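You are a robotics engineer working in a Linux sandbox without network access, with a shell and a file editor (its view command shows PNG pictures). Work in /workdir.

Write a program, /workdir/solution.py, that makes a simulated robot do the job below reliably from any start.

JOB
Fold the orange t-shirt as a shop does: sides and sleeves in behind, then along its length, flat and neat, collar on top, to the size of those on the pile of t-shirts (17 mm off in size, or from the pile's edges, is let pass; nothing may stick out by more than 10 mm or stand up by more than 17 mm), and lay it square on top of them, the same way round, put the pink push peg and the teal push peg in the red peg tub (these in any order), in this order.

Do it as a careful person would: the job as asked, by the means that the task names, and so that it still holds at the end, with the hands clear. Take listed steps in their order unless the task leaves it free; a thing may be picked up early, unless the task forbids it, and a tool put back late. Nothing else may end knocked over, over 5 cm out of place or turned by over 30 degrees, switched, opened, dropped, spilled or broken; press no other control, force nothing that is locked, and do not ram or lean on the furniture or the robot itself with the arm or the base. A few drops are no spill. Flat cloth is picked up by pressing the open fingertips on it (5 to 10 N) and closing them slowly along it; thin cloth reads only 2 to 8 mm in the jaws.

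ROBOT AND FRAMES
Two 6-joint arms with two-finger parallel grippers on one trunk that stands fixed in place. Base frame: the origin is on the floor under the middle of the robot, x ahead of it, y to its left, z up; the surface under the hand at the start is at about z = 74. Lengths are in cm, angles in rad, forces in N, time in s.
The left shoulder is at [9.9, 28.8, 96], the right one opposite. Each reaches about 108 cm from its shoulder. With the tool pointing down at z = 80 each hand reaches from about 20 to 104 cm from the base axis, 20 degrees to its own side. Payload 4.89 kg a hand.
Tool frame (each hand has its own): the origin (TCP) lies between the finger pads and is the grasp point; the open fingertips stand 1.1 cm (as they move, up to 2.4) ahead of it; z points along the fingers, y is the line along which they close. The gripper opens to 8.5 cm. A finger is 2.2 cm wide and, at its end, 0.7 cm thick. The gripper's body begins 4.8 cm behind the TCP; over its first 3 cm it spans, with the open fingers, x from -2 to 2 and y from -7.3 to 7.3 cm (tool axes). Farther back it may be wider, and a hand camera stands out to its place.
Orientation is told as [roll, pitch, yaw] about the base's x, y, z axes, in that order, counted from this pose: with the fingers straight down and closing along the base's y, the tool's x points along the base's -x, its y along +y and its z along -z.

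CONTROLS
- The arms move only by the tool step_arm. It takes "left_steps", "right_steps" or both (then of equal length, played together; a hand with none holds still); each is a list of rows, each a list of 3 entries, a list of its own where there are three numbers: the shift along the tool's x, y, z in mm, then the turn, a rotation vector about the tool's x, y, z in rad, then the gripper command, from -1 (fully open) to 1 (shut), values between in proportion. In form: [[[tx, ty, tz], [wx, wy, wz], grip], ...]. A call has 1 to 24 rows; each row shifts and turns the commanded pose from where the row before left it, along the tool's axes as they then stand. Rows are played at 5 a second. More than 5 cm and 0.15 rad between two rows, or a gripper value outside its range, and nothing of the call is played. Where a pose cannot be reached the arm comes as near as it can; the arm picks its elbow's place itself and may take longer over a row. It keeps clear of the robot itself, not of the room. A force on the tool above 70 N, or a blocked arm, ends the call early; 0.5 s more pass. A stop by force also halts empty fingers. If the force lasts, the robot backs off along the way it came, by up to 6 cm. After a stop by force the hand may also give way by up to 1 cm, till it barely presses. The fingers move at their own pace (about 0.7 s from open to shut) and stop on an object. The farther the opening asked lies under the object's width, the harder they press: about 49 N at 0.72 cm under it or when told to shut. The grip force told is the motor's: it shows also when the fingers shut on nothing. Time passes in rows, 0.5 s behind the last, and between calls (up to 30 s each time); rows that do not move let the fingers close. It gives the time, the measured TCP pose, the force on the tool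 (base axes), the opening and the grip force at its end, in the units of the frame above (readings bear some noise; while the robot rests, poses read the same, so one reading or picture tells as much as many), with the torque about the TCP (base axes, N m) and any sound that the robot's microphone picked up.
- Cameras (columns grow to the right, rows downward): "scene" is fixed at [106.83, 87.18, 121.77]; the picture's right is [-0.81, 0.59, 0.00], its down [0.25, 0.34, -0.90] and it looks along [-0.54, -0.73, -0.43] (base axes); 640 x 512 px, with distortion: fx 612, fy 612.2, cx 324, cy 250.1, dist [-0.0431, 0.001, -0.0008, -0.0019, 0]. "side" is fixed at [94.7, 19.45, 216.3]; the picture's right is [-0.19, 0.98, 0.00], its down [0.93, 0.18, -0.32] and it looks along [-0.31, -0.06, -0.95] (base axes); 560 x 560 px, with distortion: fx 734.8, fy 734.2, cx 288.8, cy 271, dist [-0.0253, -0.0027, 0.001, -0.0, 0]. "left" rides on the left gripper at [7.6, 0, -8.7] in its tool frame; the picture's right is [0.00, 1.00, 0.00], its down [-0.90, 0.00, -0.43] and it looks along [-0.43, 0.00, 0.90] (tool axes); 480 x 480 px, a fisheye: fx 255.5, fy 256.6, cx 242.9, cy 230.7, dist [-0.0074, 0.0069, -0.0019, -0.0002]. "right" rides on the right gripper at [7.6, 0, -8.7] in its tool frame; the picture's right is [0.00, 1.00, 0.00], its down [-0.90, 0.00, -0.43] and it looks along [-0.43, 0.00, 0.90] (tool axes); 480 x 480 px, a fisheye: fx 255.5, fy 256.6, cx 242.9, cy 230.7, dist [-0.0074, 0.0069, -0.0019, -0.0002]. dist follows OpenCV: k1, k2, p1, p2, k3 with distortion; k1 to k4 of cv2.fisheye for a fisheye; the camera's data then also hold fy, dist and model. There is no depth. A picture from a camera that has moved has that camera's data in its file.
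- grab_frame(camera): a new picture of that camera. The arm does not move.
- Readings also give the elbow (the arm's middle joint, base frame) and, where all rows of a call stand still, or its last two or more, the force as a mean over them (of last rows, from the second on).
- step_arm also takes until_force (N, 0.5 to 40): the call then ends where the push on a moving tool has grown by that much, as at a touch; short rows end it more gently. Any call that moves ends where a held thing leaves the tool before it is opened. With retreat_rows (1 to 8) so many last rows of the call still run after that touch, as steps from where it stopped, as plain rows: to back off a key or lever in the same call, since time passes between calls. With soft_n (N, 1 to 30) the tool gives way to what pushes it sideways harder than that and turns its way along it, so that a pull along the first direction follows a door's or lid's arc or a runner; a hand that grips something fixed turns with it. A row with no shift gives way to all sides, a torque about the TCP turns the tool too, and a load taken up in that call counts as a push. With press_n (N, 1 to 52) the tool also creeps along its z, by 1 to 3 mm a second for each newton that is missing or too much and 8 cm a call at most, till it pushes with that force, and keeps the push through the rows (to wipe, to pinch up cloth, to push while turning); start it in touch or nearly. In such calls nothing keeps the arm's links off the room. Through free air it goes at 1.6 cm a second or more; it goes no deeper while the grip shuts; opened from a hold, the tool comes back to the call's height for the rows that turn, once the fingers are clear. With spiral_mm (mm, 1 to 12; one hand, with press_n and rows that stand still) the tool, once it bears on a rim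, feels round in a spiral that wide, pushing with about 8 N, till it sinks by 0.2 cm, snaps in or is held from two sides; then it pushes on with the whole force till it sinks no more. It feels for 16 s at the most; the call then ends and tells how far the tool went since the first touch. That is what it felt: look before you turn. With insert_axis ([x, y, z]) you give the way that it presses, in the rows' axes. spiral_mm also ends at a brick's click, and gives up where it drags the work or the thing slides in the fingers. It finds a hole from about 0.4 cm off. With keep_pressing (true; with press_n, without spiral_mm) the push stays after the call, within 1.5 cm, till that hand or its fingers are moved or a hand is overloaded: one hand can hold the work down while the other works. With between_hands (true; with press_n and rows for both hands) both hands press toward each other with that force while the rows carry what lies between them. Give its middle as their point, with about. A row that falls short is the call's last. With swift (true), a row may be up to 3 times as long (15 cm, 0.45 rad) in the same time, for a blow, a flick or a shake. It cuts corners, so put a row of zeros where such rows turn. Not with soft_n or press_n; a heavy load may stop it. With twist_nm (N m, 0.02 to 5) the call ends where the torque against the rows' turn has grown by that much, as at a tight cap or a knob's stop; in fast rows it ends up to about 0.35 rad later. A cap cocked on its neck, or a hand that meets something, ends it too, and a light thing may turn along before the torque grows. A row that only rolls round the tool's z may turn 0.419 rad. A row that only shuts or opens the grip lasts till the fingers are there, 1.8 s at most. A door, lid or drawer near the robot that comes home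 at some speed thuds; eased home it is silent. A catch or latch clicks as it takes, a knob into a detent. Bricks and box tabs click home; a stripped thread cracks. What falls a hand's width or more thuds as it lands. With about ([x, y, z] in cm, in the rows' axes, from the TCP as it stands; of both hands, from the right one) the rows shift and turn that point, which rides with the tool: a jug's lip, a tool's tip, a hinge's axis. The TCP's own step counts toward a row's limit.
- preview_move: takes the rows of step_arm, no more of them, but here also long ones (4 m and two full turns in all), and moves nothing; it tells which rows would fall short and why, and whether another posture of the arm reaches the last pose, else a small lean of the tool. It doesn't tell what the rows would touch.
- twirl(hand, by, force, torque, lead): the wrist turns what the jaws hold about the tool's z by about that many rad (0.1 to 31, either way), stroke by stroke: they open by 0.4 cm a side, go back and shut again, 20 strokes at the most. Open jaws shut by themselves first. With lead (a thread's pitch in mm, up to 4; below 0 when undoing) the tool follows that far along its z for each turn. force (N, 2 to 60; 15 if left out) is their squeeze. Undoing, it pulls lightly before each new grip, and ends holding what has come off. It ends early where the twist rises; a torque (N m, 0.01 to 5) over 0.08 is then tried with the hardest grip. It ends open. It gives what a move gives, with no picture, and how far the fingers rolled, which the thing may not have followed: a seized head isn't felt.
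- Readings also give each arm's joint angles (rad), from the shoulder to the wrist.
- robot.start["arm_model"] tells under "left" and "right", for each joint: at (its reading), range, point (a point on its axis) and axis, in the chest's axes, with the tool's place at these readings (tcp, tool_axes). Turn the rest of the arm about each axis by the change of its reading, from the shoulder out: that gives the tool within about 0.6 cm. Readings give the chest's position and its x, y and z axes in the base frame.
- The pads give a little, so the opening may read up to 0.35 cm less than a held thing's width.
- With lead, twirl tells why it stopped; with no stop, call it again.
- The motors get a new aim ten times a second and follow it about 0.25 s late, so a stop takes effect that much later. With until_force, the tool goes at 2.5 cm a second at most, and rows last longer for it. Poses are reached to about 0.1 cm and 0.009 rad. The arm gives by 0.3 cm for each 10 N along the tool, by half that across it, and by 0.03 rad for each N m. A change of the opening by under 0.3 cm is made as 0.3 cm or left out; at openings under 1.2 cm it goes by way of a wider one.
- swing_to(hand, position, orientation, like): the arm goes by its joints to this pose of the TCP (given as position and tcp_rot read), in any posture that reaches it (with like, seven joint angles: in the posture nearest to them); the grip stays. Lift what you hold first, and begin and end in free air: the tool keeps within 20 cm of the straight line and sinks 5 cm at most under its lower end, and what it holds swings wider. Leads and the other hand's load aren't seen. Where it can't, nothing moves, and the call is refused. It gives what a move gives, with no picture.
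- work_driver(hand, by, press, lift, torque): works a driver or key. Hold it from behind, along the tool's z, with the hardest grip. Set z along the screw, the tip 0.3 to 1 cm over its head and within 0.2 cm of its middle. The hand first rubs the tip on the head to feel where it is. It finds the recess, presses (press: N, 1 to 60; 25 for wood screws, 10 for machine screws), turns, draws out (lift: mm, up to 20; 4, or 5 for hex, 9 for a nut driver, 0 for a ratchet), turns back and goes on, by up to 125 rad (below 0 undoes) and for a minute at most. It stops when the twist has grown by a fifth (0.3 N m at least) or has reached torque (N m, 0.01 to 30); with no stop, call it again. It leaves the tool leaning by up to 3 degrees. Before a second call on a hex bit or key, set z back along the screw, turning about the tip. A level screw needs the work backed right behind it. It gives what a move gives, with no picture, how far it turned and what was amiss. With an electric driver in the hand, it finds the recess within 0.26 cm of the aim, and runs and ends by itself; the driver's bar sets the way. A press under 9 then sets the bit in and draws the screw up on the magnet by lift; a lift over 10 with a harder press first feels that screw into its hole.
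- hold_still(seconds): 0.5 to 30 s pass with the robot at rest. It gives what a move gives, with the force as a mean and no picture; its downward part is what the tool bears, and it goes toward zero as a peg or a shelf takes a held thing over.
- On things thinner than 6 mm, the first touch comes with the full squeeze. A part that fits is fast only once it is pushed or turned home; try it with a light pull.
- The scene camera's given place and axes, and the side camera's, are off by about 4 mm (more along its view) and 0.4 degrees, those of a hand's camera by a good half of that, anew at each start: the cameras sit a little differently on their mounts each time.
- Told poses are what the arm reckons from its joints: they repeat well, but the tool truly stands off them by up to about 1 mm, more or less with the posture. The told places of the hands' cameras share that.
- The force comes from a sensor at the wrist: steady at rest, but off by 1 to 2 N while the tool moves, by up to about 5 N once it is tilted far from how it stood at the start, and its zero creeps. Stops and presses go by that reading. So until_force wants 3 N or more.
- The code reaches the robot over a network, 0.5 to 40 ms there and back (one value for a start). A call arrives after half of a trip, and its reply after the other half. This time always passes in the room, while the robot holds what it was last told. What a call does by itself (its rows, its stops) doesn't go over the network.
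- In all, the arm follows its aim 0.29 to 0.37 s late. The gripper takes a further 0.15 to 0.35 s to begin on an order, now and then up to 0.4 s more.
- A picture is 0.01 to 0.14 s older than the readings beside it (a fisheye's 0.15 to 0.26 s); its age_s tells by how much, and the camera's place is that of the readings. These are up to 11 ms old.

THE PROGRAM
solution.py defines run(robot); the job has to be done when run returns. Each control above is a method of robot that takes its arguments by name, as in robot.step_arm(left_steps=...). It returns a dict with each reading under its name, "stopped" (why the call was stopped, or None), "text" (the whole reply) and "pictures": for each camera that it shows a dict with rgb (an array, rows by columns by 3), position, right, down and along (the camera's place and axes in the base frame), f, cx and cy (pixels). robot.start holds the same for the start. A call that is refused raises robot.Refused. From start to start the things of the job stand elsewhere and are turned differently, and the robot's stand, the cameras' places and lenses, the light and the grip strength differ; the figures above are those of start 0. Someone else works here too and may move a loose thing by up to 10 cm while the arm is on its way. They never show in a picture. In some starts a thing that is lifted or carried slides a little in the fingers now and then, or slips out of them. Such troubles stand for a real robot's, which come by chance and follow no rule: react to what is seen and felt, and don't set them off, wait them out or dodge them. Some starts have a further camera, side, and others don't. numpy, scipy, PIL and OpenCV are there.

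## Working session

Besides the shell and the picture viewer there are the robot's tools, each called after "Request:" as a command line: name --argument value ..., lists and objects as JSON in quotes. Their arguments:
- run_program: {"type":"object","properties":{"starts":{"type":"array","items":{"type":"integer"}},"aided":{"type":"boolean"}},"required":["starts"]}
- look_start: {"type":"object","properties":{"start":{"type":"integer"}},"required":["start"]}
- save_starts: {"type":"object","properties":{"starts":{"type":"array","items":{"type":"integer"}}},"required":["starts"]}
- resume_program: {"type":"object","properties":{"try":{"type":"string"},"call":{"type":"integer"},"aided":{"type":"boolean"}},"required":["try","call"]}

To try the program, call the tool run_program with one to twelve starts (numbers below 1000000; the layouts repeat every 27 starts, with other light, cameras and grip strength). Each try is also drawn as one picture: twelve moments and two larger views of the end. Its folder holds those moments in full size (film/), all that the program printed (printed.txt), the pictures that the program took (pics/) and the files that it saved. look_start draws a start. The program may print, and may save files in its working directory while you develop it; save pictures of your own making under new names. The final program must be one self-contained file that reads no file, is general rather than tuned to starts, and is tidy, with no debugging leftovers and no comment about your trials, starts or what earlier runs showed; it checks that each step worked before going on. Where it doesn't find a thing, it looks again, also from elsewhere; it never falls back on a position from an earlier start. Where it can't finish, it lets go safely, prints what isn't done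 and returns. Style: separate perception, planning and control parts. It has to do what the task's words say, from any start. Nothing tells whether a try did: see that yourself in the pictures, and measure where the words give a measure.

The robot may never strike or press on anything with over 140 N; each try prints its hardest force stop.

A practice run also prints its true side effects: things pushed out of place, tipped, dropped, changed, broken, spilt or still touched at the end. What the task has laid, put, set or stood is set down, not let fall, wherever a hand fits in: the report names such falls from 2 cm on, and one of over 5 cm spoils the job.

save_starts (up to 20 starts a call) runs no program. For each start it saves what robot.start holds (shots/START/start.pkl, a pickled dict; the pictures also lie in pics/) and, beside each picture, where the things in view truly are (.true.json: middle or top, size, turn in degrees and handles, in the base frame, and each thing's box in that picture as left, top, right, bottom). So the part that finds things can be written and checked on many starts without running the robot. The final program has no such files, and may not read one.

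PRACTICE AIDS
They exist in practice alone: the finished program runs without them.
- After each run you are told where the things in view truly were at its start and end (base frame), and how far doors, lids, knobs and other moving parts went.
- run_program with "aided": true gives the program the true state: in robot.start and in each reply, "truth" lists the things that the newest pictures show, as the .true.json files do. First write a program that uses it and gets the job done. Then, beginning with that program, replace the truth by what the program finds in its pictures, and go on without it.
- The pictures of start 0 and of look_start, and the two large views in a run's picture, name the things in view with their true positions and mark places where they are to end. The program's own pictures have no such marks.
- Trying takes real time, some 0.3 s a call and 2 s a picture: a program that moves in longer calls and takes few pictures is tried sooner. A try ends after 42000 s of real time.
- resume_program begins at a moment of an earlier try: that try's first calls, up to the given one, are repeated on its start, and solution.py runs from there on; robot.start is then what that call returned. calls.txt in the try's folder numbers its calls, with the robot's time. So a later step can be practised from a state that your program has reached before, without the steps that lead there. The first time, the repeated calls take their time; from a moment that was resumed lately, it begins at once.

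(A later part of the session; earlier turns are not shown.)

```bash
cd /workdir; cat fin/g_job.py; cat dev/ver.py
```

```text
# ================================================================ control: the job

TOLERANCE = 1.7      # how far the shirt may be off the pile's size and place
# Pairs of places for the left and the right camera from which the table is searched.
LOOKOUTS = [((60, 32), (62, -38)), ((76, 14), (76, -20)), ((50, 52), (50, -56)), ((78, 46), (78, -52)), ((44, 16), (44, -16))]


class Job:
    """The steps of the job, each checked before the next one."""

    def __init__(self, robot):
        self.arms = Arms(robot)
        self.edge = None
        self.things = {}
        self.cloth = []          # outlines of the table's parts that the shirt takes or will take
        self.home = None         # where the pile stood before it was pushed
        self.kinds = dict(KINDS)
        self.doubted = {}        # where things were last missed

    def boxes(self, *left_out):
        return [box for name, box in self.things.items() if name not in left_out]

    # ------------------------------------------------------------ looking

    def look(self, points, height=26.0):
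        """Pictures from above these points (hand -> place)."""
        poses = {hand: vantage(hand, point, height) for hand, point in points.items()}
        self.arms.travel(fitted(poses) if len(poses) == 2 else poses)
        pictures = self.arms.pictures(points)
        for name, last in self.things.items():
            with suppress(Trouble):
                box = self.find(pictures, name)
                if displacement(box, last) > 3:
                    self.things[name] = box
        return pictures

    def find(self, pictures, name):
        box = find_box(pictures, self.edge, name, self.kinds[name])
        if name in self.things and box.width > 0.75 * box.length:
            last = self.things[name].frame.yaw
            return box._replace(frame=Frame(box.frame.o, last + wrap(box.frame.yaw - last, np.pi / 2)))
        return box

    def search(self, finder):
        """What a finder makes of pictures of the table, taken from more and more places until it succeeds."""
        pictures = []
        for points in LOOKOUTS:
            pictures += self.look(dict(zip(HANDS, points)), 32)
            try:
                return finder(pictures)
            except Trouble as trouble:
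                problem = trouble
        raise problem

    def survey(self):
        """Finds the table's edge, all loose things and the shirt."""
        def finder(pictures):
            self.edge = table_edge(pictures)
            self.things = {name: find_box(pictures, self.edge, name, kind) for name, kind in KINDS.items()}
            return find_shirt(cloth_outline(pictures, self.edge, 0.3))
        return self.search(finder)

    def locate(self, name):
        """Looks closely at a thing where it was last seen, and for it if it is no longer there."""
        for _ in range(3):
            place = self.things[name].frame.o
            try:
                box = self.find(self.look({nearer_hand(place): place}, 22 + 1.5 * self.kinds[name].top), name)
            except Trouble:
                box = self.search(partial(self.find, name=name))
            self.things[name] = box
            if np.linalg.norm(box.frame.o - place) < 5:
                break
        return box

    def has_moved(self, name, hand):
        """Whether this hand's camera misses a thing where it was found, unless it has been found there twice."""
        box, doubted = self.things[name], self.doubted.get(name)
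        seen = shows(self.arms.pictures([hand])[0], self.edge, self.kinds[name], box)
        if seen or (doubted and displacement(box, doubted) < 1.5):
            return False
        self.doubted[name] = box
        return True

    def measure_shirt(self, guess, height, measure):
        """Measures the shirt's outline with both cameras; if that fails, also from other places."""
        ends = sorted((guess.at(12), guess.at(33)), key=lambda point: point[0])
        far = min(HANDS, key=lambda hand: self.arms.pose(OTHER[hand]).tip[0])
        for back, apart, above in ((6, 9, 26), (2, 15, 32)):
            points = {hand: end + (-back, SIDE[hand] * apart, 0) for hand, end in zip((OTHER[far], far), ends)}
            try:
                return measure(cloth_outline(self.look(points, above), self.edge, height))
            except Trouble as trouble:
                problem = trouble
        raise problem

    # ------------------------------------------------------------ the shirt

    def take_cloth(self, fold):
        """Pinches the cloth with both hands; a hand that gets none tries again farther in."""
        arms, hands = self.arms, HANDS
        arms.move([fold.grip])
        for attempt in (1, 2, 3):
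            arms.pinch(hands, fold.slide * fold.inward, 5.5 + 1.5 * attempt)
            hands = [hand for hand in hands if arms.opening(hand) < CLOTH]
            if not hands:
                return
            again = {hand: fold.grip[hand].shifted(0.6 * attempt * fold.inward) for hand in hands}
            arms.move([{hand: arms.pose(hand).shifted(2 * UP) for hand in hands},
                       {hand: pose.shifted(2 * UP) for hand, pose in again.items()}, again])
        raise Trouble("the cloth could not be pinched")

    def fold_over(self, fold, step):
        """Plays a fold from above its grip; returns False if the cloth escaped and was laid back."""
        self.take_cloth(fold)
        if not self.arms.lift(fold.lift, 1.5 * step):
            self.arms.let_go()
            return False
        self.arms.move(fold.lay, step)
        self.arms.move(fold.release, 3.0)
        return True

    def turn_over(self):
        """Lays the shirt on its face with one side folded in; returns how it was laid."""
        shirt = self.survey()
        for _ in range(4):
            shirt = self.measure_shirt(shirt, 0.3, find_shirt)
            outline = shirt.world(SHIRT)
            flip = plan_flip(shirt, self.edge, self.things)
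            self.cloth = [hull(outline), hull(flip.target.world(half_folded(flip.side)))]
            self.clear(self.cloth[1], PEG_ROOM)
            fold = flip_moves(shirt, flip)
            self.arms.travel(displaced(fold.grip, HOVER))
            if not follows(cloth_outline(self.arms.pictures(), self.edge, 0.3), outline):
                shirt = self.survey()
            elif self.fold_over(fold, 2.4):
                self.cloth = self.cloth[1:]
                return flip
        raise Trouble("the shirt could not be turned over")

    def turn_in(self, flip):
        """Folds the second side in; returns the shirt's frame."""
        for _ in range(3):
            shirt = self.measure_shirt(flip.target, 0.4, lambda points: measure_half_folded(points, flip.target, flip.side))
            fold = plan_flap(shirt, self.boxes(), (1.5, 0.5, -0.9))
            if not fold:
                raise Trouble("the shirt's open side cannot be reached")
            self.arms.travel(displaced(fold.grip, HOVER))
            if self.fold_over(fold, 2.0):
                return shirt.frame
        raise Trouble("the second side could not be folded in")

    def halve(self, guess):
        """Lays the hem on the collar; returns the frame of the fold."""
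        for _ in range(3):
            strip = self.measure_shirt(guess, 0.5, lambda points: measure_strip(points, guess, 35))
            fold = halving_moves(strip, self.edge)
            self.arms.travel(displaced(fold.grip, HOVER))
            if self.fold_over(fold, 2.2):
                return strip.frame.moved(19.5)
        raise Trouble("the shirt could not be folded along its length")

    def measure_packet(self, guess):
        for hand, height in product(sorted(HANDS, key=lambda hand: distance(hand, guess.o)), (24, 32)):
            pictures = self.look({hand: guess.at(12)}, height)
            try:
                return measure_strip(cloth_outline(pictures, self.edge, 1.2, True), guess, 15), table_edge(pictures)
            except Trouble as trouble:
                problem = trouble
        raise problem

    def take_packet(self, guess, side):
        """Takes the folded shirt at the table's edge and lets it hang; returns the scoop and the pile.
        The hands keep toward the side that was folded first. One that gets too few layers tries farther in."""
        arms, lanes = self.arms, {hand: LANE + 0.35 * side * SIDE[hand] for hand in HANDS}
        for attempt, least in enumerate(ALL_LAYERS):
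            pile = self.locate("pile")
            packet, edge = self.measure_packet(guess)
            scoop = scoop_moves(packet, edge, lanes, 0.95 + 0.3 * attempt)
            arms.travel(displaced(scoop.approach[0], HOVER))
            arms.move(scoop.approach, 3.0)
            arms.move(scoop.close, 1.0)
            thin = [hand for hand in HANDS if arms.opening(hand) < least]
            if not thin and arms.lift(scoop.lift, 3.2):
                return scoop, pile
            arms.move([*scoop.close[2::-1], *scoop.approach[::-1]], 1.5)
            lanes.update({hand: max(lanes[hand] - 0.8, 5.8) for hand in thin})
        raise Trouble("the folded shirt could not be taken up")

    def lay_on_pile(self, scoop, pile):
        """Lays the hanging shirt on the pile; returns the pile."""
        arms = self.arms
        arms.loads = dict.fromkeys(HANDS, CLOTH)
        arms.move(laying_moves(scoop, pile).bring, 3.2)
        with suppress(Trouble):
            seen = self.find(arms.pictures(), "pile")
            if displacement(seen, pile) > 2.5:
                pile = self.things["pile"] = seen
        laying = laying_moves(scoop, pile)
        arms.move(laying.bring, 3.2)
        arms.loads = {}
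        arms.move(laying.lay, 2.2)
        arms.move(laying.release, 3.0)
        self.cloth, self.kinds["pile"] = [], TOPPED_PILE
        return pile

    def touch(self, touches):
        """Plays some touches. Each call ends above the next touch, so that the hands come to it straight down."""
        self.arms.travel({"left": resting("left"), **touches[0][0]})
        for index, keys in enumerate(touches):
            self.arms.move(keys[1:] + [following[0] for following in touches[index + 1:index + 2]], 3.0)

    def inspect(self, top):
        """Measures the shirt on the pile."""
        self.arms.travel({"left": resting("left")})
        for u in (0, -6, -12):
            pictures = self.look({"right": top.at(u)}, 32)
            try:
                return measure_laid(cloth_outline(pictures, self.edge, 7.3, True), top)
            except Trouble as trouble:
                problem = trouble
        raise problem

    def neaten(self, top):
        """Smooths the shirt on the pile, again and lower if it is short, and slides it until it lies square."""
        for height in (3.2, 2.5):
            for touches in smoothing_moves(top, height):
                self.touch(touches)
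            laid, lengths = self.inspect(top)
            if min(lengths) > 2 * HALF_PACKET - 2.1:
                break
        self.touch([spreading(laid, v) for v in (6.3, -6.3)])
        laid, lengths = self.inspect(top)
        for _ in range(3):
            if mismatch(laid, top) < 1.0:
                break
            keys = squaring_moves(laid, top)
            self.arms.travel(keys[0])
            for key, step in zip(keys[1:], (3.0, 0.5, 3.0)):
                self.arms.move([key], step)
            laid, lengths = self.inspect(top)
        if max(mismatch(laid, top), abs(max(lengths) - KINDS["pile"].length)) > TOLERANCE:
            print(f"Not done well: the shirt is {max(lengths):.1f} cm long and lies {mismatch(laid, top):.1f} cm off the pile.")

    # ------------------------------------------------------------ the pile

    def slide_pile(self, miss, enough, fixed):
        """Pushes the pile until miss(pile) is small enough; returns whether it is."""
        for _ in range(6):
            pile = self.locate("pile")
            if miss(pile) <= enough:
                return True
            push = plan_push(pile, miss, self.edge, [self.things["tub"], *fixed])
            if not push:
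                break
            self.clear(push.swept, 1.5, push.after._replace(length=pile.length + 16, width=pile.width + 16).outline())
            self.arms.travel(push.keys[0])
            if not self.has_moved("pile", push.hand):
                self.home = self.home or pile
                self.arms.move(push.keys[1:2], 3.0)
                self.arms.move(push.keys[2:], 1.8)
                self.things["pile"] = push.after
        return False

    def fetch_pile(self, packet):
        self.cloth = [hull(packet.outline())]
        self.slide_pile(out_of_reach, SPARE_REACH, [packet])
        self.clear(self.things["pile"].outline(), 2.0)

    def return_pile(self):
        if self.home and not self.slide_pile(lambda pile: displacement(pile, self.home), 3.0, []):
            print("Not done: the pile is not back in its place.")
        self.home = None

    # ------------------------------------------------------------ the pegs

    def take_peg(self, name, hand):
        """Grips a peg across its middle; returns the grip."""
        arms = self.arms
        arms.travel({OTHER[hand]: resting(OTHER[hand])})
        for _ in range(5):
            grip = peg_grip(hand, self.things[name], self.boxes(name))
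            if not grip:
                return None
            arms.travel({hand: reachable(hand, grip.shifted(HOVER))})
            if not (self.has_moved(name, hand) or arms.move([{hand: grip.shifted(3 * UP)}, {hand: grip}], until_force=8)):
                arms.move([{hand: grip.opened(PEG_SQUEEZE)}] * 4)
                if arms.opening(hand) > PEG_SQUEEZE + 0.15:
                    arms.loads[hand] = PEG_SQUEEZE + 0.15
                    return grip
                arms.let_go([hand])
            self.locate(name)
        raise Trouble(f"the {name} could not be gripped")

    def carry(self, name, hand, pose):
        """Takes a held peg to above a pose, no higher than it must."""
        now = self.arms.pose(hand)
        way = hull([point[:2] + 5 * heading(yaw)[:2] for point in (now.tip, pose.tip) for yaw in np.arange(8) * np.pi / 4])
        tops = [box.top for box in self.boxes(name) if room(way, [box]) < 4]
        tops += [4.0 for area in self.cloth if cv2.intersectConvexConvex(way, area)[0] > 0]
        level = TABLE + 2.6 + max(tops, default=0.0)
        self.arms.move([{hand: reachable(hand, end.shifted((level - end.tip[2]) * UP))} for end in (now, pose)], 3.0)

    def move_peg(self, name, hand, goal, in_tub=False):
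        """Sets a peg down at the goal, or back where it was if the tub is no longer there."""
        arms = self.arms
        grip, peg = self.take_peg(name, hand), self.things[name]
        if not grip:
            return
        down = holding_at(hand, grip, peg, goal)
        try:
            self.carry(name, hand, down)
            if (in_tub and self.has_moved("tub", hand)) or not self.lower(hand, down):
                goal, down = peg, grip.opened(PEG_SQUEEZE)
                self.carry(name, hand, down)
                self.lower(hand, down)
            self.things[name] = goal
        except Lost:
            self.things[name] = peg._replace(frame=Frame(arms.pose(hand).tip, peg.frame.yaw))
        arms.let_go([hand])

    def lower(self, hand, pose):
        """Lowers a held peg until it touches; returns whether that was about as low as the pose."""
        self.arms.move([{hand: reachable(hand, pose.shifted(-0.8 * UP))}], 1.5, until_force=4)
        return self.arms.pose(hand).tip[2] < pose.tip[2] + 2.8

    def shift_peg(self, name, keep_out):
        """Lays a peg in a free place, from where it can be taken to the tub if there is such a place."""
        peg = self.locate(name)
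        hand = nearer_hand(peg.frame.o)
        self.move_peg(name, hand, free_spot(peg, hand, self.things["tub"], self.edge, self.boxes(name), keep_out))
        self.locate(name)

    def clear(self, area, margin, *keep_out):
        """Takes the pegs out of an area, to places outside some others too."""
        for name in PEGS:
            for attempt in range(4):
                if room(area, [self.things[name]]) >= margin:
                    break
                if attempt == 3:
                    raise Trouble(f"the {name} is in the way")
                self.shift_peg(name, [area, *keep_out, *self.cloth])

    def put_in_tub(self, name):
        for _ in range(7):
            tub = self.locate("tub")
            hand = nearer_hand(tub.frame.o)
            if shows(self.arms.pictures([hand])[0], self.edge, KINDS[name], tub):
                return
            peg = self.locate(name)
            if peg_grip(hand, peg, self.boxes(name)):
                self.move_peg(name, hand, tub_place(peg, tub, self.boxes(name, "tub")), in_tub=True)
            else:
                self.shift_peg(name, [])
        raise Trouble(f"the {name} does not get into the tub")

    # ------------------------------------------------------------ the whole

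    def do_shirt(self):
        flip = self.turn_over()
        crease = self.halve(self.turn_in(flip))
        self.fetch_pile(packet_box(crease.moved(-19.5)))
        pile = self.lay_on_pile(*self.take_packet(crease, flip.side))
        try:
            self.neaten(pile_top(pile))
        except Trouble:
            self.neaten(pile_top(self.locate("pile")))
        self.return_pile()

    def withdraw(self):
        self.arms.travel({hand: resting(hand) for hand in HANDS})


def failure(step):
    """Runs a step; returns what went wrong, or None. No fault gets past, since the hands still have to let go."""
    try:
        step()
    except Trouble as trouble:
        return str(trouble)
    except Exception as error:
        return f"of an unexpected fault ({error!r})"
    return None


def run(robot):
    job = Job(robot)
    steps = [("folding the shirt onto the pile", job.do_shirt)]
    steps += [(f"putting the {name} in the tub", partial(job.put_in_tub, name)) for name in PEGS]
    for index, (_, step) in enumerate(steps):
        problem = failure(step)
        if problem:
            print(f"Stopped because {problem}. Not done: {'; '.join(title for title, _ in steps[index:])}.")
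            failure(job.arms.set_down)
            failure(job.return_pile)
            break
    problem = failure(job.withdraw)
    if problem:
        print(f"The hands are not back at rest: {problem}.")
# ver.py run : finds, in an unaided run, the packet views and the views of the laid shirt; measures the last; view/a.jpg (laid), view/b.jpg (packets)
import sys,glob,os,re,numpy as np,cv2,importlib.util
sys.path.insert(0,'/workdir/dev'); from geo import *
sp=importlib.util.spec_from_file_location('s','/workdir/solution.py'); m=importlib.util.module_from_spec(sp); sp.loader.exec_module(m)
run=sys.argv[1]; A=[]; B=[]; S=390
for d in sorted(glob.glob(f'/workdir/runs/{run}_*'),key=lambda d:int(d.split('start')[1])):
    s=d.split('start')[1]; fs=[f for f in sorted(glob.glob(d+'/pics/*.png')) if re.search('left|right',f) and '/000' not in f]
    C=[load(f) for f in fs]; edge=m.table_edge([m.Picture(c) for c in C[:2]])
    k=[i for i,c in enumerate(C) if 'left' in fs[i] and abs(c['right'][0])>.7 and c['position'][1]<20 and i>8 and c['position'][2]>100][-1]   # hanging
    pile=None
    for i in range(k-1,0,-1):
        if 'right' in fs[i]:
            try: pile=m.find_box([m.Picture(C[i])],edge,'pile',m.KINDS['pile']); 
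            except m.Trouble: continue
            if np.linalg.norm(np.array(C[i]['position'][:2])-pile.frame.o[:2])<9: break
    top=m.pile_top(pile)
    pk=[i for i in range(k) if abs(C[i]['position'][2]-109.1)<.6 and C[i]['position'][0]<edge.o[0]+14 and i>6 and abs(C[i]['position'][1])<30 and int(fs[i].split('/')[-1][:3])>int(fs[k].split('/')[-1][:3])-40]
    ins=[i for i in range(k+2,len(C)) if 'right' in fs[i] and np.linalg.norm(np.array(C[i]['position'])-np.array(C[k+2]['position']))<.5]
    out=[]
    for i in ins:
        pts=m.cloth_outline([m.Picture(C[i])],edge,7.3,True)
        try:
            f,L=m.measure_laid(pts,top); w=m.measure_strip(pts[np.all(abs(top.local(pts))<(16,14),axis=1)],top.moved(-11.2),18).width
            q=pile.frame.local(pts); q=q[np.all(abs(q)<(16,14),axis=1)]
            out.append('%s at %s %.0f len %s w %s box u %.1f..%.1f v %.1f..%.1f'%(fs[i].split('/')[-1][:3],np.round(top.local(f.o),1),np.degrees(m.wrap(f.yaw-top.yaw)),np.round(L,1),np.round(w([0,20]),1),q[:,0].min(),q[:,0].max(),q[:,1].min(),q[:,1].max()))
        except m.Trouble as e: out.append(str(e))
    print(s,'scoops',len(pk),[fs[i].split('/')[-1][:-4] for i in pk],'looks',len(ins),'|',out[-1])
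    t=grid(topview(C[ins[-1]],top.o,top.yaw,15,top.o[2]+1.3,30/S),30/S)[:S,:S].copy(); cv2.polylines(t,[np.int32(S/2-top.local(pile.outline())[:,::-1]*S/30)],True,(0,200,0),1); cv2.putText(t,s,(3,14),0,.5,(0,0,255),1); A.append(t)
    for i in pk:
        c=edge.at(7,C[i]['position'][1]); t=grid(topview(C[i],c,edge.yaw,14,75.2,28/312),28/312)[:312,:312].copy(); cv2.line(t,(0,234),(312,234),(0,200,0)); cv2.putText(t,s+' '+fs[i].split('/')[-1][:3],(3,14),0,.5,(0,0,255),1); B.append(t)
for n,I,cols in (('a',A,4),('b',B,5)):
    while len(I)%cols: I.append(I[0]*0)
    cv2.imwrite(f'/workdir/view/{n}.jpg',np.vstack([np.hstack(I[i:i+cols]) for i in range(0,len(I),cols)])[...,::-1],[1,88])
```

```bash
cd /workdir; ls src; cat dev/build.sh; cat dev/sub.py; ls runs/024_start1042 runs/024_start1042/pics; cat runs/024_start1042/calls.txt | cut -c1-170 | head -90
```

```text
a_base.py
b_see.py
c_arm.py
d_fold.py
e_plan.py
f_arms.py
g_job.py
x_dev.py
#!/bin/bash
# build.sh [variants file] [extra source]
cd /workdir; { cat src/[a-g]_*.py src/x_dev.py; if [ -n "$1" ]; then python3 dev/mkvar.py $1; else echo 'VAR=[];KEY=[]'; fi; [ -n "$2" ] && cat $2; } > solution.py; python3 -m py_compile solution.py && wc -l solution.py
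def sub(path,*pairs):
    path='/workdir/'+path; s=open(path).read()
    for a,b in zip(pairs[::2],pairs[1::2]):
        assert s.count(a)==1,(path,a,s.count(a)); s=s.replace(a,b)
    open(path,'w').write(s)
def between(path,a,b,new):
    path='/workdir/'+path; s=open(path).read(); i=s.index(a); j=s.index(b,i) if b else len(s); open(path,'w').write(s[:i]+new+s[j:])
runs/024_start1042:
calls.txt
film
film.png
pics
printed.txt
solution.py

runs/024_start1042/pics:
000_left.json
000_left.png
000_right.json
000_right.png
000_scene.json
000_scene.png
000_side.json
000_side.png
002_left.json
002_left.png
003_right.json
003_right.png
006_left.json
006_left.png
007_right.json
007_right.png
009_right.json
009_right.png
013_right.json
013_right.png
024_right.json
024_right.png
027_left.json
027_left.png
028_right.json
028_right.png
044_left.json
044_left.png
045_right.json
045_right.png
058_left.json
058_left.png
059_right.json
059_right.png
072_right.json
072_right.png
074_right.json
074_right.png
080_right.json
080_right.png
082_right.json
082_right.png
084_left.json
084_left.png
092_right.json
092_right.png
095_left.json
095_left.png
102_right.json
102_right.png
105_left.json
105_left.png
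113_left.json
113_left.png
114_right.json
114_right.png
138_right.json
138_right.png
145_right.json
145_right.png
153_right.json
153_right.png
155_right.json
155_right.png
158_left.json
158_left.png
159_right.json
159_right.png
161_left.json
161_left.png
162_right.json
162_right.png
164_right.json
164_right.png
166_right.json
166_right.png
168_left.json
168_left.png
169_right.json
169_right.png
171_left.json
171_left.png
172_right.json
172_right.png
174_right.json
174_right.png
179_right.json
179_right.png
181_left.json
181_left.png
182_right.json
182_right.png
184_left.json
184_left.png
185_right.json
185_right.png
187_left.json
187_left.png
188_right.json
188_right.png
191_left.json
191_left.png
192_right.json
192_right.png
194_left.json
194_left.png
195_right.json
195_right.png
198_right.json
198_right.png
200_left.json
200_left.png
201_right.json
201_right.png
203_left.json
203_left.png
204_right.json
204_right.png
206_left.json
206_left.png
207_right.json
207_right.png
210_left.json
210_left.png
211_right.json
211_right.png
213_left.json
213_left.png
214_right.json
214_right.png
1 2.5 s step_arm
2 2.5 s grab_frame
3 2.6 s grab_frame
4 5.9 s step_arm
5 6.0 s grab_frame
6 6.0 s grab_frame
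7 8.6 s step_arm
8 8.6 s grab_frame
9 11.4 s step_arm
10 13.3 s step_arm
11 13.3 s grab_frame
12 18.5 s step_arm
13 20.5 s step_arm
14 24.0 s step_arm
15 28.1 s step_arm
16 29.4 s step_arm
17 30.8 s step_arm
18 32.2 s step_arm
19 32.2 s grab_frame
20 38.4 s step_arm
21 38.4 s grab_frame
22 38.5 s grab_frame
23 39.9 s step_arm
24 41.3 s step_arm
25 49.9 s step_arm
26 51.0 s step_arm
27 56.4 s step_arm
28 59.9 s step_arm
29 65.4 s step_arm
30 66.7 s step_arm
31 68.5 s step_arm
32 74.0 s step_arm
33 75.0 s step_arm
34 75.0 s grab_frame
35 75.1 s grab_frame
36 77.8 s step_arm
37 79.0 s step_arm
38 80.5 s step_arm
39 82.5 s step_arm
40 83.5 s step_arm
41 86.3 s step_arm
42 90.0 s step_arm
43 92.3 s step_arm
44 95.4 s step_arm
45 95.4 s grab_frame
46 95.5 s grab_frame
47 99.3 s step_arm
48 100.5 s step_arm
49 101.9 s step_arm
50 104.0 s step_arm
51 105.2 s step_arm
52 107.2 s step_arm
53 110.5 s step_arm
54 112.7 s step_arm
55 116.6 s step_arm
56 116.6 s grab_frame
57 118.6 s step_arm
58 118.6 s grab_frame
59 120.3 s step_arm
60 125.0 s step_arm
61 126.8 s step_arm
62 126.8 s grab_frame
63 128.0 s step_arm
64 128.0 s grab_frame
65 132.6 s step_arm
66 132.6 s grab_frame
67 136.6 s step_arm
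68 138.8 s step_arm
69 141.9 s step_arm
70 144.8 s step_arm
71 149.2 s step_arm
72 149.2 s grab_frame
73 153.2 s step_arm
74 153.2 s grab_frame
75 157.2 s step_arm
76 159.4 s step_arm
77 161.9 s step_arm
78 164.7 s step_arm
79 169.2 s step_arm
80 169.2 s grab_frame
81 173.1 s step_arm
82 173.1 s grab_frame
83 177.3 s step_arm
84 179.6 s step_arm
85 182.7 s step_arm
86 183.7 s step_arm
87 186.7 s step_arm
88 190.4 s step_arm
89 190.4 s grab_frame
90 190.5 s grab_frame
```

```bash
cd /workdir; python3 dev/ver.py 024 2>&1 | tail -20; cat dev/geo.py | head -60
```

```text
1026 scoops 1 ['061_left'] looks 5 | 130 at [0.5 0.4] -1 len [20.7 22. ] w [18.5 17.4] box u -10.4..11.9 v -8.7..10.2
1027 scoops 1 ['076_right'] looks 4 | 136 at [0.2 0.1] -1 len [21.9 21.7] w [19.  18.4] box u -10.7..11.8 v -9.4..9.7
1029 scoops 1 ['085_left'] looks 3 | 137 at [0.2 0.3] -2 len [22.8 22.5] w [18.3 17.5] box u -11.3..12.2 v -8.8..9.8
1030 scoops 2 ['072_right', '082_right'] looks 2 | 124 at [-0.2  0.6] -2 len [22.4 21.8] w [19.5 17.1] box u -11.6..11.7 v -8.8..10.4
1036 scoops 1 ['085_right'] looks 3 | 137 at [-0.3 -0. ] 1 len [21.4 21.3] w [17.9 17.1] box u -11.0..10.9 v -9.0..8.9
1037 scoops 1 ['085_right'] looks 2 | 127 at [ 0.4 -0.4] 1 len [22.5 22.4] w [18.8 18.3] box u -10.8..12.2 v -9.9..9.0
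1038 scoops 1 ['083_left'] looks 3 | 134 at [0.3 0. ] -2 len [22.  22.1] w [18. 18.] box u -10.7..12.1 v -9.6..9.6
1042 scoops 3 ['084_left', '095_left', '105_left'] looks 3 | 153 at [ 0.4 -0. ] -1 len [23.5 24.6] w [22.1 20.9] box u -12.5..13.0 v -11.0..11.5
1043 scoops 2 ['085_left', '095_left'] looks 3 | 145 at [0.1 0. ] -0 len [22.  22.4] w [17.5 18.5] box u -11.0..11.7 v -9.3..9.4
1047 scoops 2 ['073_right', '099_left'] looks 3 | 150 at [0.1 0.2] 1 len [21.4 21.2] w [17.1 18.1] box u -10.6..11.5 v -9.3..9.4
1048 scoops 1 ['083_left'] looks 2 | 125 at [ 0.2 -0.2] -1 len [22.1 22.8] w [18.3 17.4] box u -11.2..12.1 v -9.2..9.2
1051 scoops 3 ['074_right', '086_left', '097_left'] looks 4 | 154 at [0.2 0.2] -1 len [21.9 21.9] w [18.8 18.7] box u -10.9..11.8 v -9.4..9.9
import numpy as np, cv2, pickle, json
def project(cam, P):
    P=np.asarray(P,float); d=P-np.asarray(cam['position'])
    x=d@np.asarray(cam['right']); y=d@np.asarray(cam['down']); z=d@np.asarray(cam['along'])
    k=np.asarray(cam.get('dist',[0]*5),float)
    if cam.get('model')=='fisheye':
        r=np.hypot(x,y)+1e-9; th=np.arctan2(r,z); t2=th*th
        td=th*(1+t2*(k[0]+t2*(k[1]+t2*(k[2]+t2*k[3]))))
        u=x/r*td; v=y/r*td; ok=th<1.15
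    else:
        zz=np.maximum(z,1e-3); a=x/zz; b=y/zz; r2=a*a+b*b
        g=1+r2*(k[0]+r2*(k[1]+r2*k[4]))
        u=a*g+2*k[2]*a*b+k[3]*(r2+2*a*a); v=b*g+k[2]*(r2+2*b*b)+2*k[3]*a*b; ok=(z>1)&(r2<1)
    return cam['f']*u+cam['cx'], cam.get('fy',cam['f'])*v+cam['cy'], ok
def topview(cam, c, yaw, half, z, res=0.1):
    hx,hy=(half,half) if np.isscalar(half) else half
    a=np.arange(hx,-hx,-res); b=np.arange(hy,-hy,-res)
    A,B=np.meshgrid(a,b,indexing='ij')
    P=np.stack([c[0]+A*np.cos(yaw)-B*np.sin(yaw), c[1]+A*np.sin(yaw)+B*np.cos(yaw), np.full_like(A,z)],-1)
    u,v,ok=project(cam,P); u[~ok]=-9
    return cv2.remap(np.ascontiguousarray(cam['rgb']),u.astype('f4'),v.astype('f4'),cv2.INTER_CUBIC)
def load(png):
    cam=json.load(open(png[:-4]+'.json')); cam['rgb']=cv2.imread(png)[...,::-1].copy(); return cam
def grid(im,res=0.1,step=5):
    im=im.copy(); h,w=im.shape[:2]; s=step/res
    for i in np.arange(-20,21):
        y=int(round(h/2+i*s)); x=int(round(w/2+i*s))
        if 0<=y<h: im[y,::3]=(0,0,0) if i else (255,0,255)
        if 0<=x<w: im[::3,x]=(0,0,0) if i else (255,0,255)
    return im
```

```bash
cd /workdir; cat src/x_dev.py | head -150; cat runs/024_start1042/printed.txt | head -30; for s in 1030 1043 1051; do echo $s; sed -n 50,80p runs/024_start$s/calls.txt | tr '\n' ';'; echo; done
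```

```text
import json,time,collections
T0=time.time(); FAKE=False; PAR=collections.defaultdict(dict); ALL=('left','right','scene','side'); SEEN={}; COUNT=collections.Counter()
np.set_printoptions(precision=2,suppress=True)
def log(*a):
    with open('log.txt','a') as f: print(*a,file=f)
def say(s):
    l=s.reading
    log('t=%.1f'%l['clock'],l['stopped'] or '',*['| %s %s %s F%s w%.2f g%.0f'%(h[0],l[h+'_position'],l[h+'_tcp_rot'],l[h+'_force'],l[h+'_grip_width'],l[h+'_finger_force']) for h in('left','right')])
def note(r):
    tr=r.get('truth') or []
    for t in (tr['things'] if isinstance(tr,dict) else tr):
        if 'centre' in t: SEEN[t['name']]=t
    return tr
LAST={}
def grab(arms,c):
    r=arms.robot.grab_frame(camera=c); LAST[c]=(r['pictures'][c],note(r)); return r['pictures'][c]
def keep(job,tag,c):
    p,tr=LAST[c]; F=job.aim_frame
    if not FAKE: cv2.imwrite(f'x_{tag}_{c}.png',p['rgb'][...,::-1]); json.dump({**{k:(x.tolist() if hasattr(x,'tolist') else x) for k,x in p.items() if k!='rgb'},'truth':tr,'frame':[*F.o,F.yaw]},open(f'x_{tag}_{c}.json','w'))
def state(job,tag):
    F=job.aim_frame; t=SEEN.get('orange t-shirt'); L=lambda q:[*np.round(F.local(q),1).tolist(),round(float(q[2]-F.o[2]),1)]
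    if t and not FAKE: log('#',tag,'T%d'%(time.time()-T0),'own',[L(q) for q in t['own_corners']],'cor',[L(q) for q in t['corners']],'neck',L(t['neck']),'mid',L(t['centre']),'top %.1f'%(t['top_z']-F.o[2]),t['lies_open'])
def show(job,tag,*cams):
    if FAKE: return
    for c in cams:
        if c in job.arms.robot.start['pictures']: grab(job.arms,c); keep(job,tag,c)
    state(job,tag)
NAMES={'pile':'folded blue t-shirt','tub':'red peg tub','pink peg':'pink push peg','teal peg':'teal push peg'}
def truth_of(name):
    t=SEEN.get(NAMES[name]); return t and (t['centre'],t['yaw']+90*(name=='pile'))
def planned(job,shirt,flip):
    job.aim_frame=flip.target; log('plan',flip.collar_hand,flip.side,flip.target.o,'edge',job.edge.o[0].round(2),round(job.edge.yaw,3),'shirt',shirt.o,round(shirt.yaw,3))
def measured(job,tag,m,edge=None):
    F=job.aim_frame; log('measured',tag,F.local(m.frame.o),'%.1f'%np.degrees(wrap(m.frame.yaw-F.yaw)),*(('hem %.1f'%m.hem,'cuff',m.frame.local(m.cuff.o),'%.0f'%np.degrees(wrap(m.cuff.yaw-m.frame.yaw))) if tag=='A4' else ('w',m.width([0,10,20,40]),'skew %.2f'%m.end(7))),edge and ('edge',edge.at(0,m.frame.o[1])[0].round(2),round(edge.yaw,3)))
    for c in HANDS: keep(job,tag,c)
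    show(job,tag,'scene','side')
def laid_dev(job,top,tag,P):
    F=job.aim_frame=top; keep(job,tag,'right'); state(job,tag); pts=cloth_outline(P,job.edge,7.3,True); m,L=measure_laid(pts,top); w=measure_strip(pts[np.all(abs(top.local(pts))<(16,14),axis=1)],top.moved(-11.2),18).width
    t=truth_of('pile'); log('measured',tag,F.local(m.o),'%.1f'%np.degrees(wrap(m.yaw-F.yaw)),'len',np.array(L),'w',w([0,10,20]),'pile',t and (F.local(t[0]),round(t[1]-np.degrees(F.yaw),1)))
    show(job,tag,'scene')
def setup(job):
    r=job.arms.robot; note(r.start); job.aim_frame=Frame((0,0),0); key=tuple(r.start['left_position'][:2])
    if key in KEY: PAR.update(VAR[KEY.index(key)][1])
    log(dict(PAR))
def dev_steps(job,steps):
    return DEV(job,steps) if 'DEV' in globals() else steps
Stopped because the pile is not seen. Not done: folding the shirt onto the pile; putting the pink peg in the tub; putting the teal peg in the tub.
1030
50 111.4 s step_arm;51 111.4 s grab_frame;52 112.6 s step_arm;53 112.6 s grab_frame;54 115.3 s step_arm;55 115.3 s grab_frame;56 119.3 s step_arm;57 121.6 s step_arm;58 124.1 s step_arm;59 127.0 s step_arm;60 131.5 s step_arm;61 131.6 s grab_frame;62 134.2 s step_arm;63 134.2 s grab_frame;64 138.3 s step_arm;65 140.6 s step_arm;66 143.8 s step_arm;67 144.8 s step_arm;68 147.9 s step_arm;69 150.6 s step_arm;70 150.6 s grab_frame;71 150.7 s grab_frame;72 151.8 s step_arm;73 155.9 s step_arm;74 158.8 s step_arm;75 160.4 s step_arm;76 164.8 s step_arm;77 167.3 s step_arm;78 169.8 s step_arm;79 173.2 s step_arm;80 176.2 s step_arm;
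1043
50 99.8 s step_arm;51 100.8 s step_arm;52 103.7 s step_arm;53 107.8 s step_arm;54 110.0 s step_arm;55 113.8 s step_arm;56 113.8 s grab_frame;57 117.4 s step_arm;58 117.4 s grab_frame;59 119.1 s step_arm;60 123.1 s step_arm;61 126.5 s step_arm;62 126.5 s grab_frame;63 127.6 s step_arm;64 127.6 s grab_frame;65 131.4 s step_arm;66 131.4 s grab_frame;67 135.3 s step_arm;68 137.5 s step_arm;69 139.9 s step_arm;70 142.8 s step_arm;71 147.2 s step_arm;72 147.2 s grab_frame;73 151.1 s step_arm;74 151.1 s grab_frame;75 155.1 s step_arm;76 157.3 s step_arm;77 160.3 s step_arm;78 161.3 s step_arm;79 163.7 s step_arm;80 166.9 s step_arm;
1051
50 107.6 s step_arm;51 109.6 s step_arm;52 112.0 s step_arm;53 113.9 s step_arm;54 115.1 s step_arm;55 116.5 s step_arm;56 118.0 s step_arm;57 118.0 s grab_frame;58 121.1 s step_arm;59 121.1 s grab_frame;60 122.8 s step_arm;61 126.8 s step_arm;62 128.7 s step_arm;63 128.7 s grab_frame;64 129.8 s step_arm;65 129.8 s grab_frame;66 133.3 s step_arm;67 133.3 s grab_frame;68 137.2 s step_arm;69 139.4 s step_arm;70 142.6 s step_arm;71 145.4 s step_arm;72 149.7 s step_arm;73 149.7 s grab_frame;74 153.4 s step_arm;75 153.5 s grab_frame;76 157.6 s step_arm;77 159.8 s step_arm;78 162.3 s step_arm;79 163.3 s step_arm;80 165.9 s step_arm;
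```

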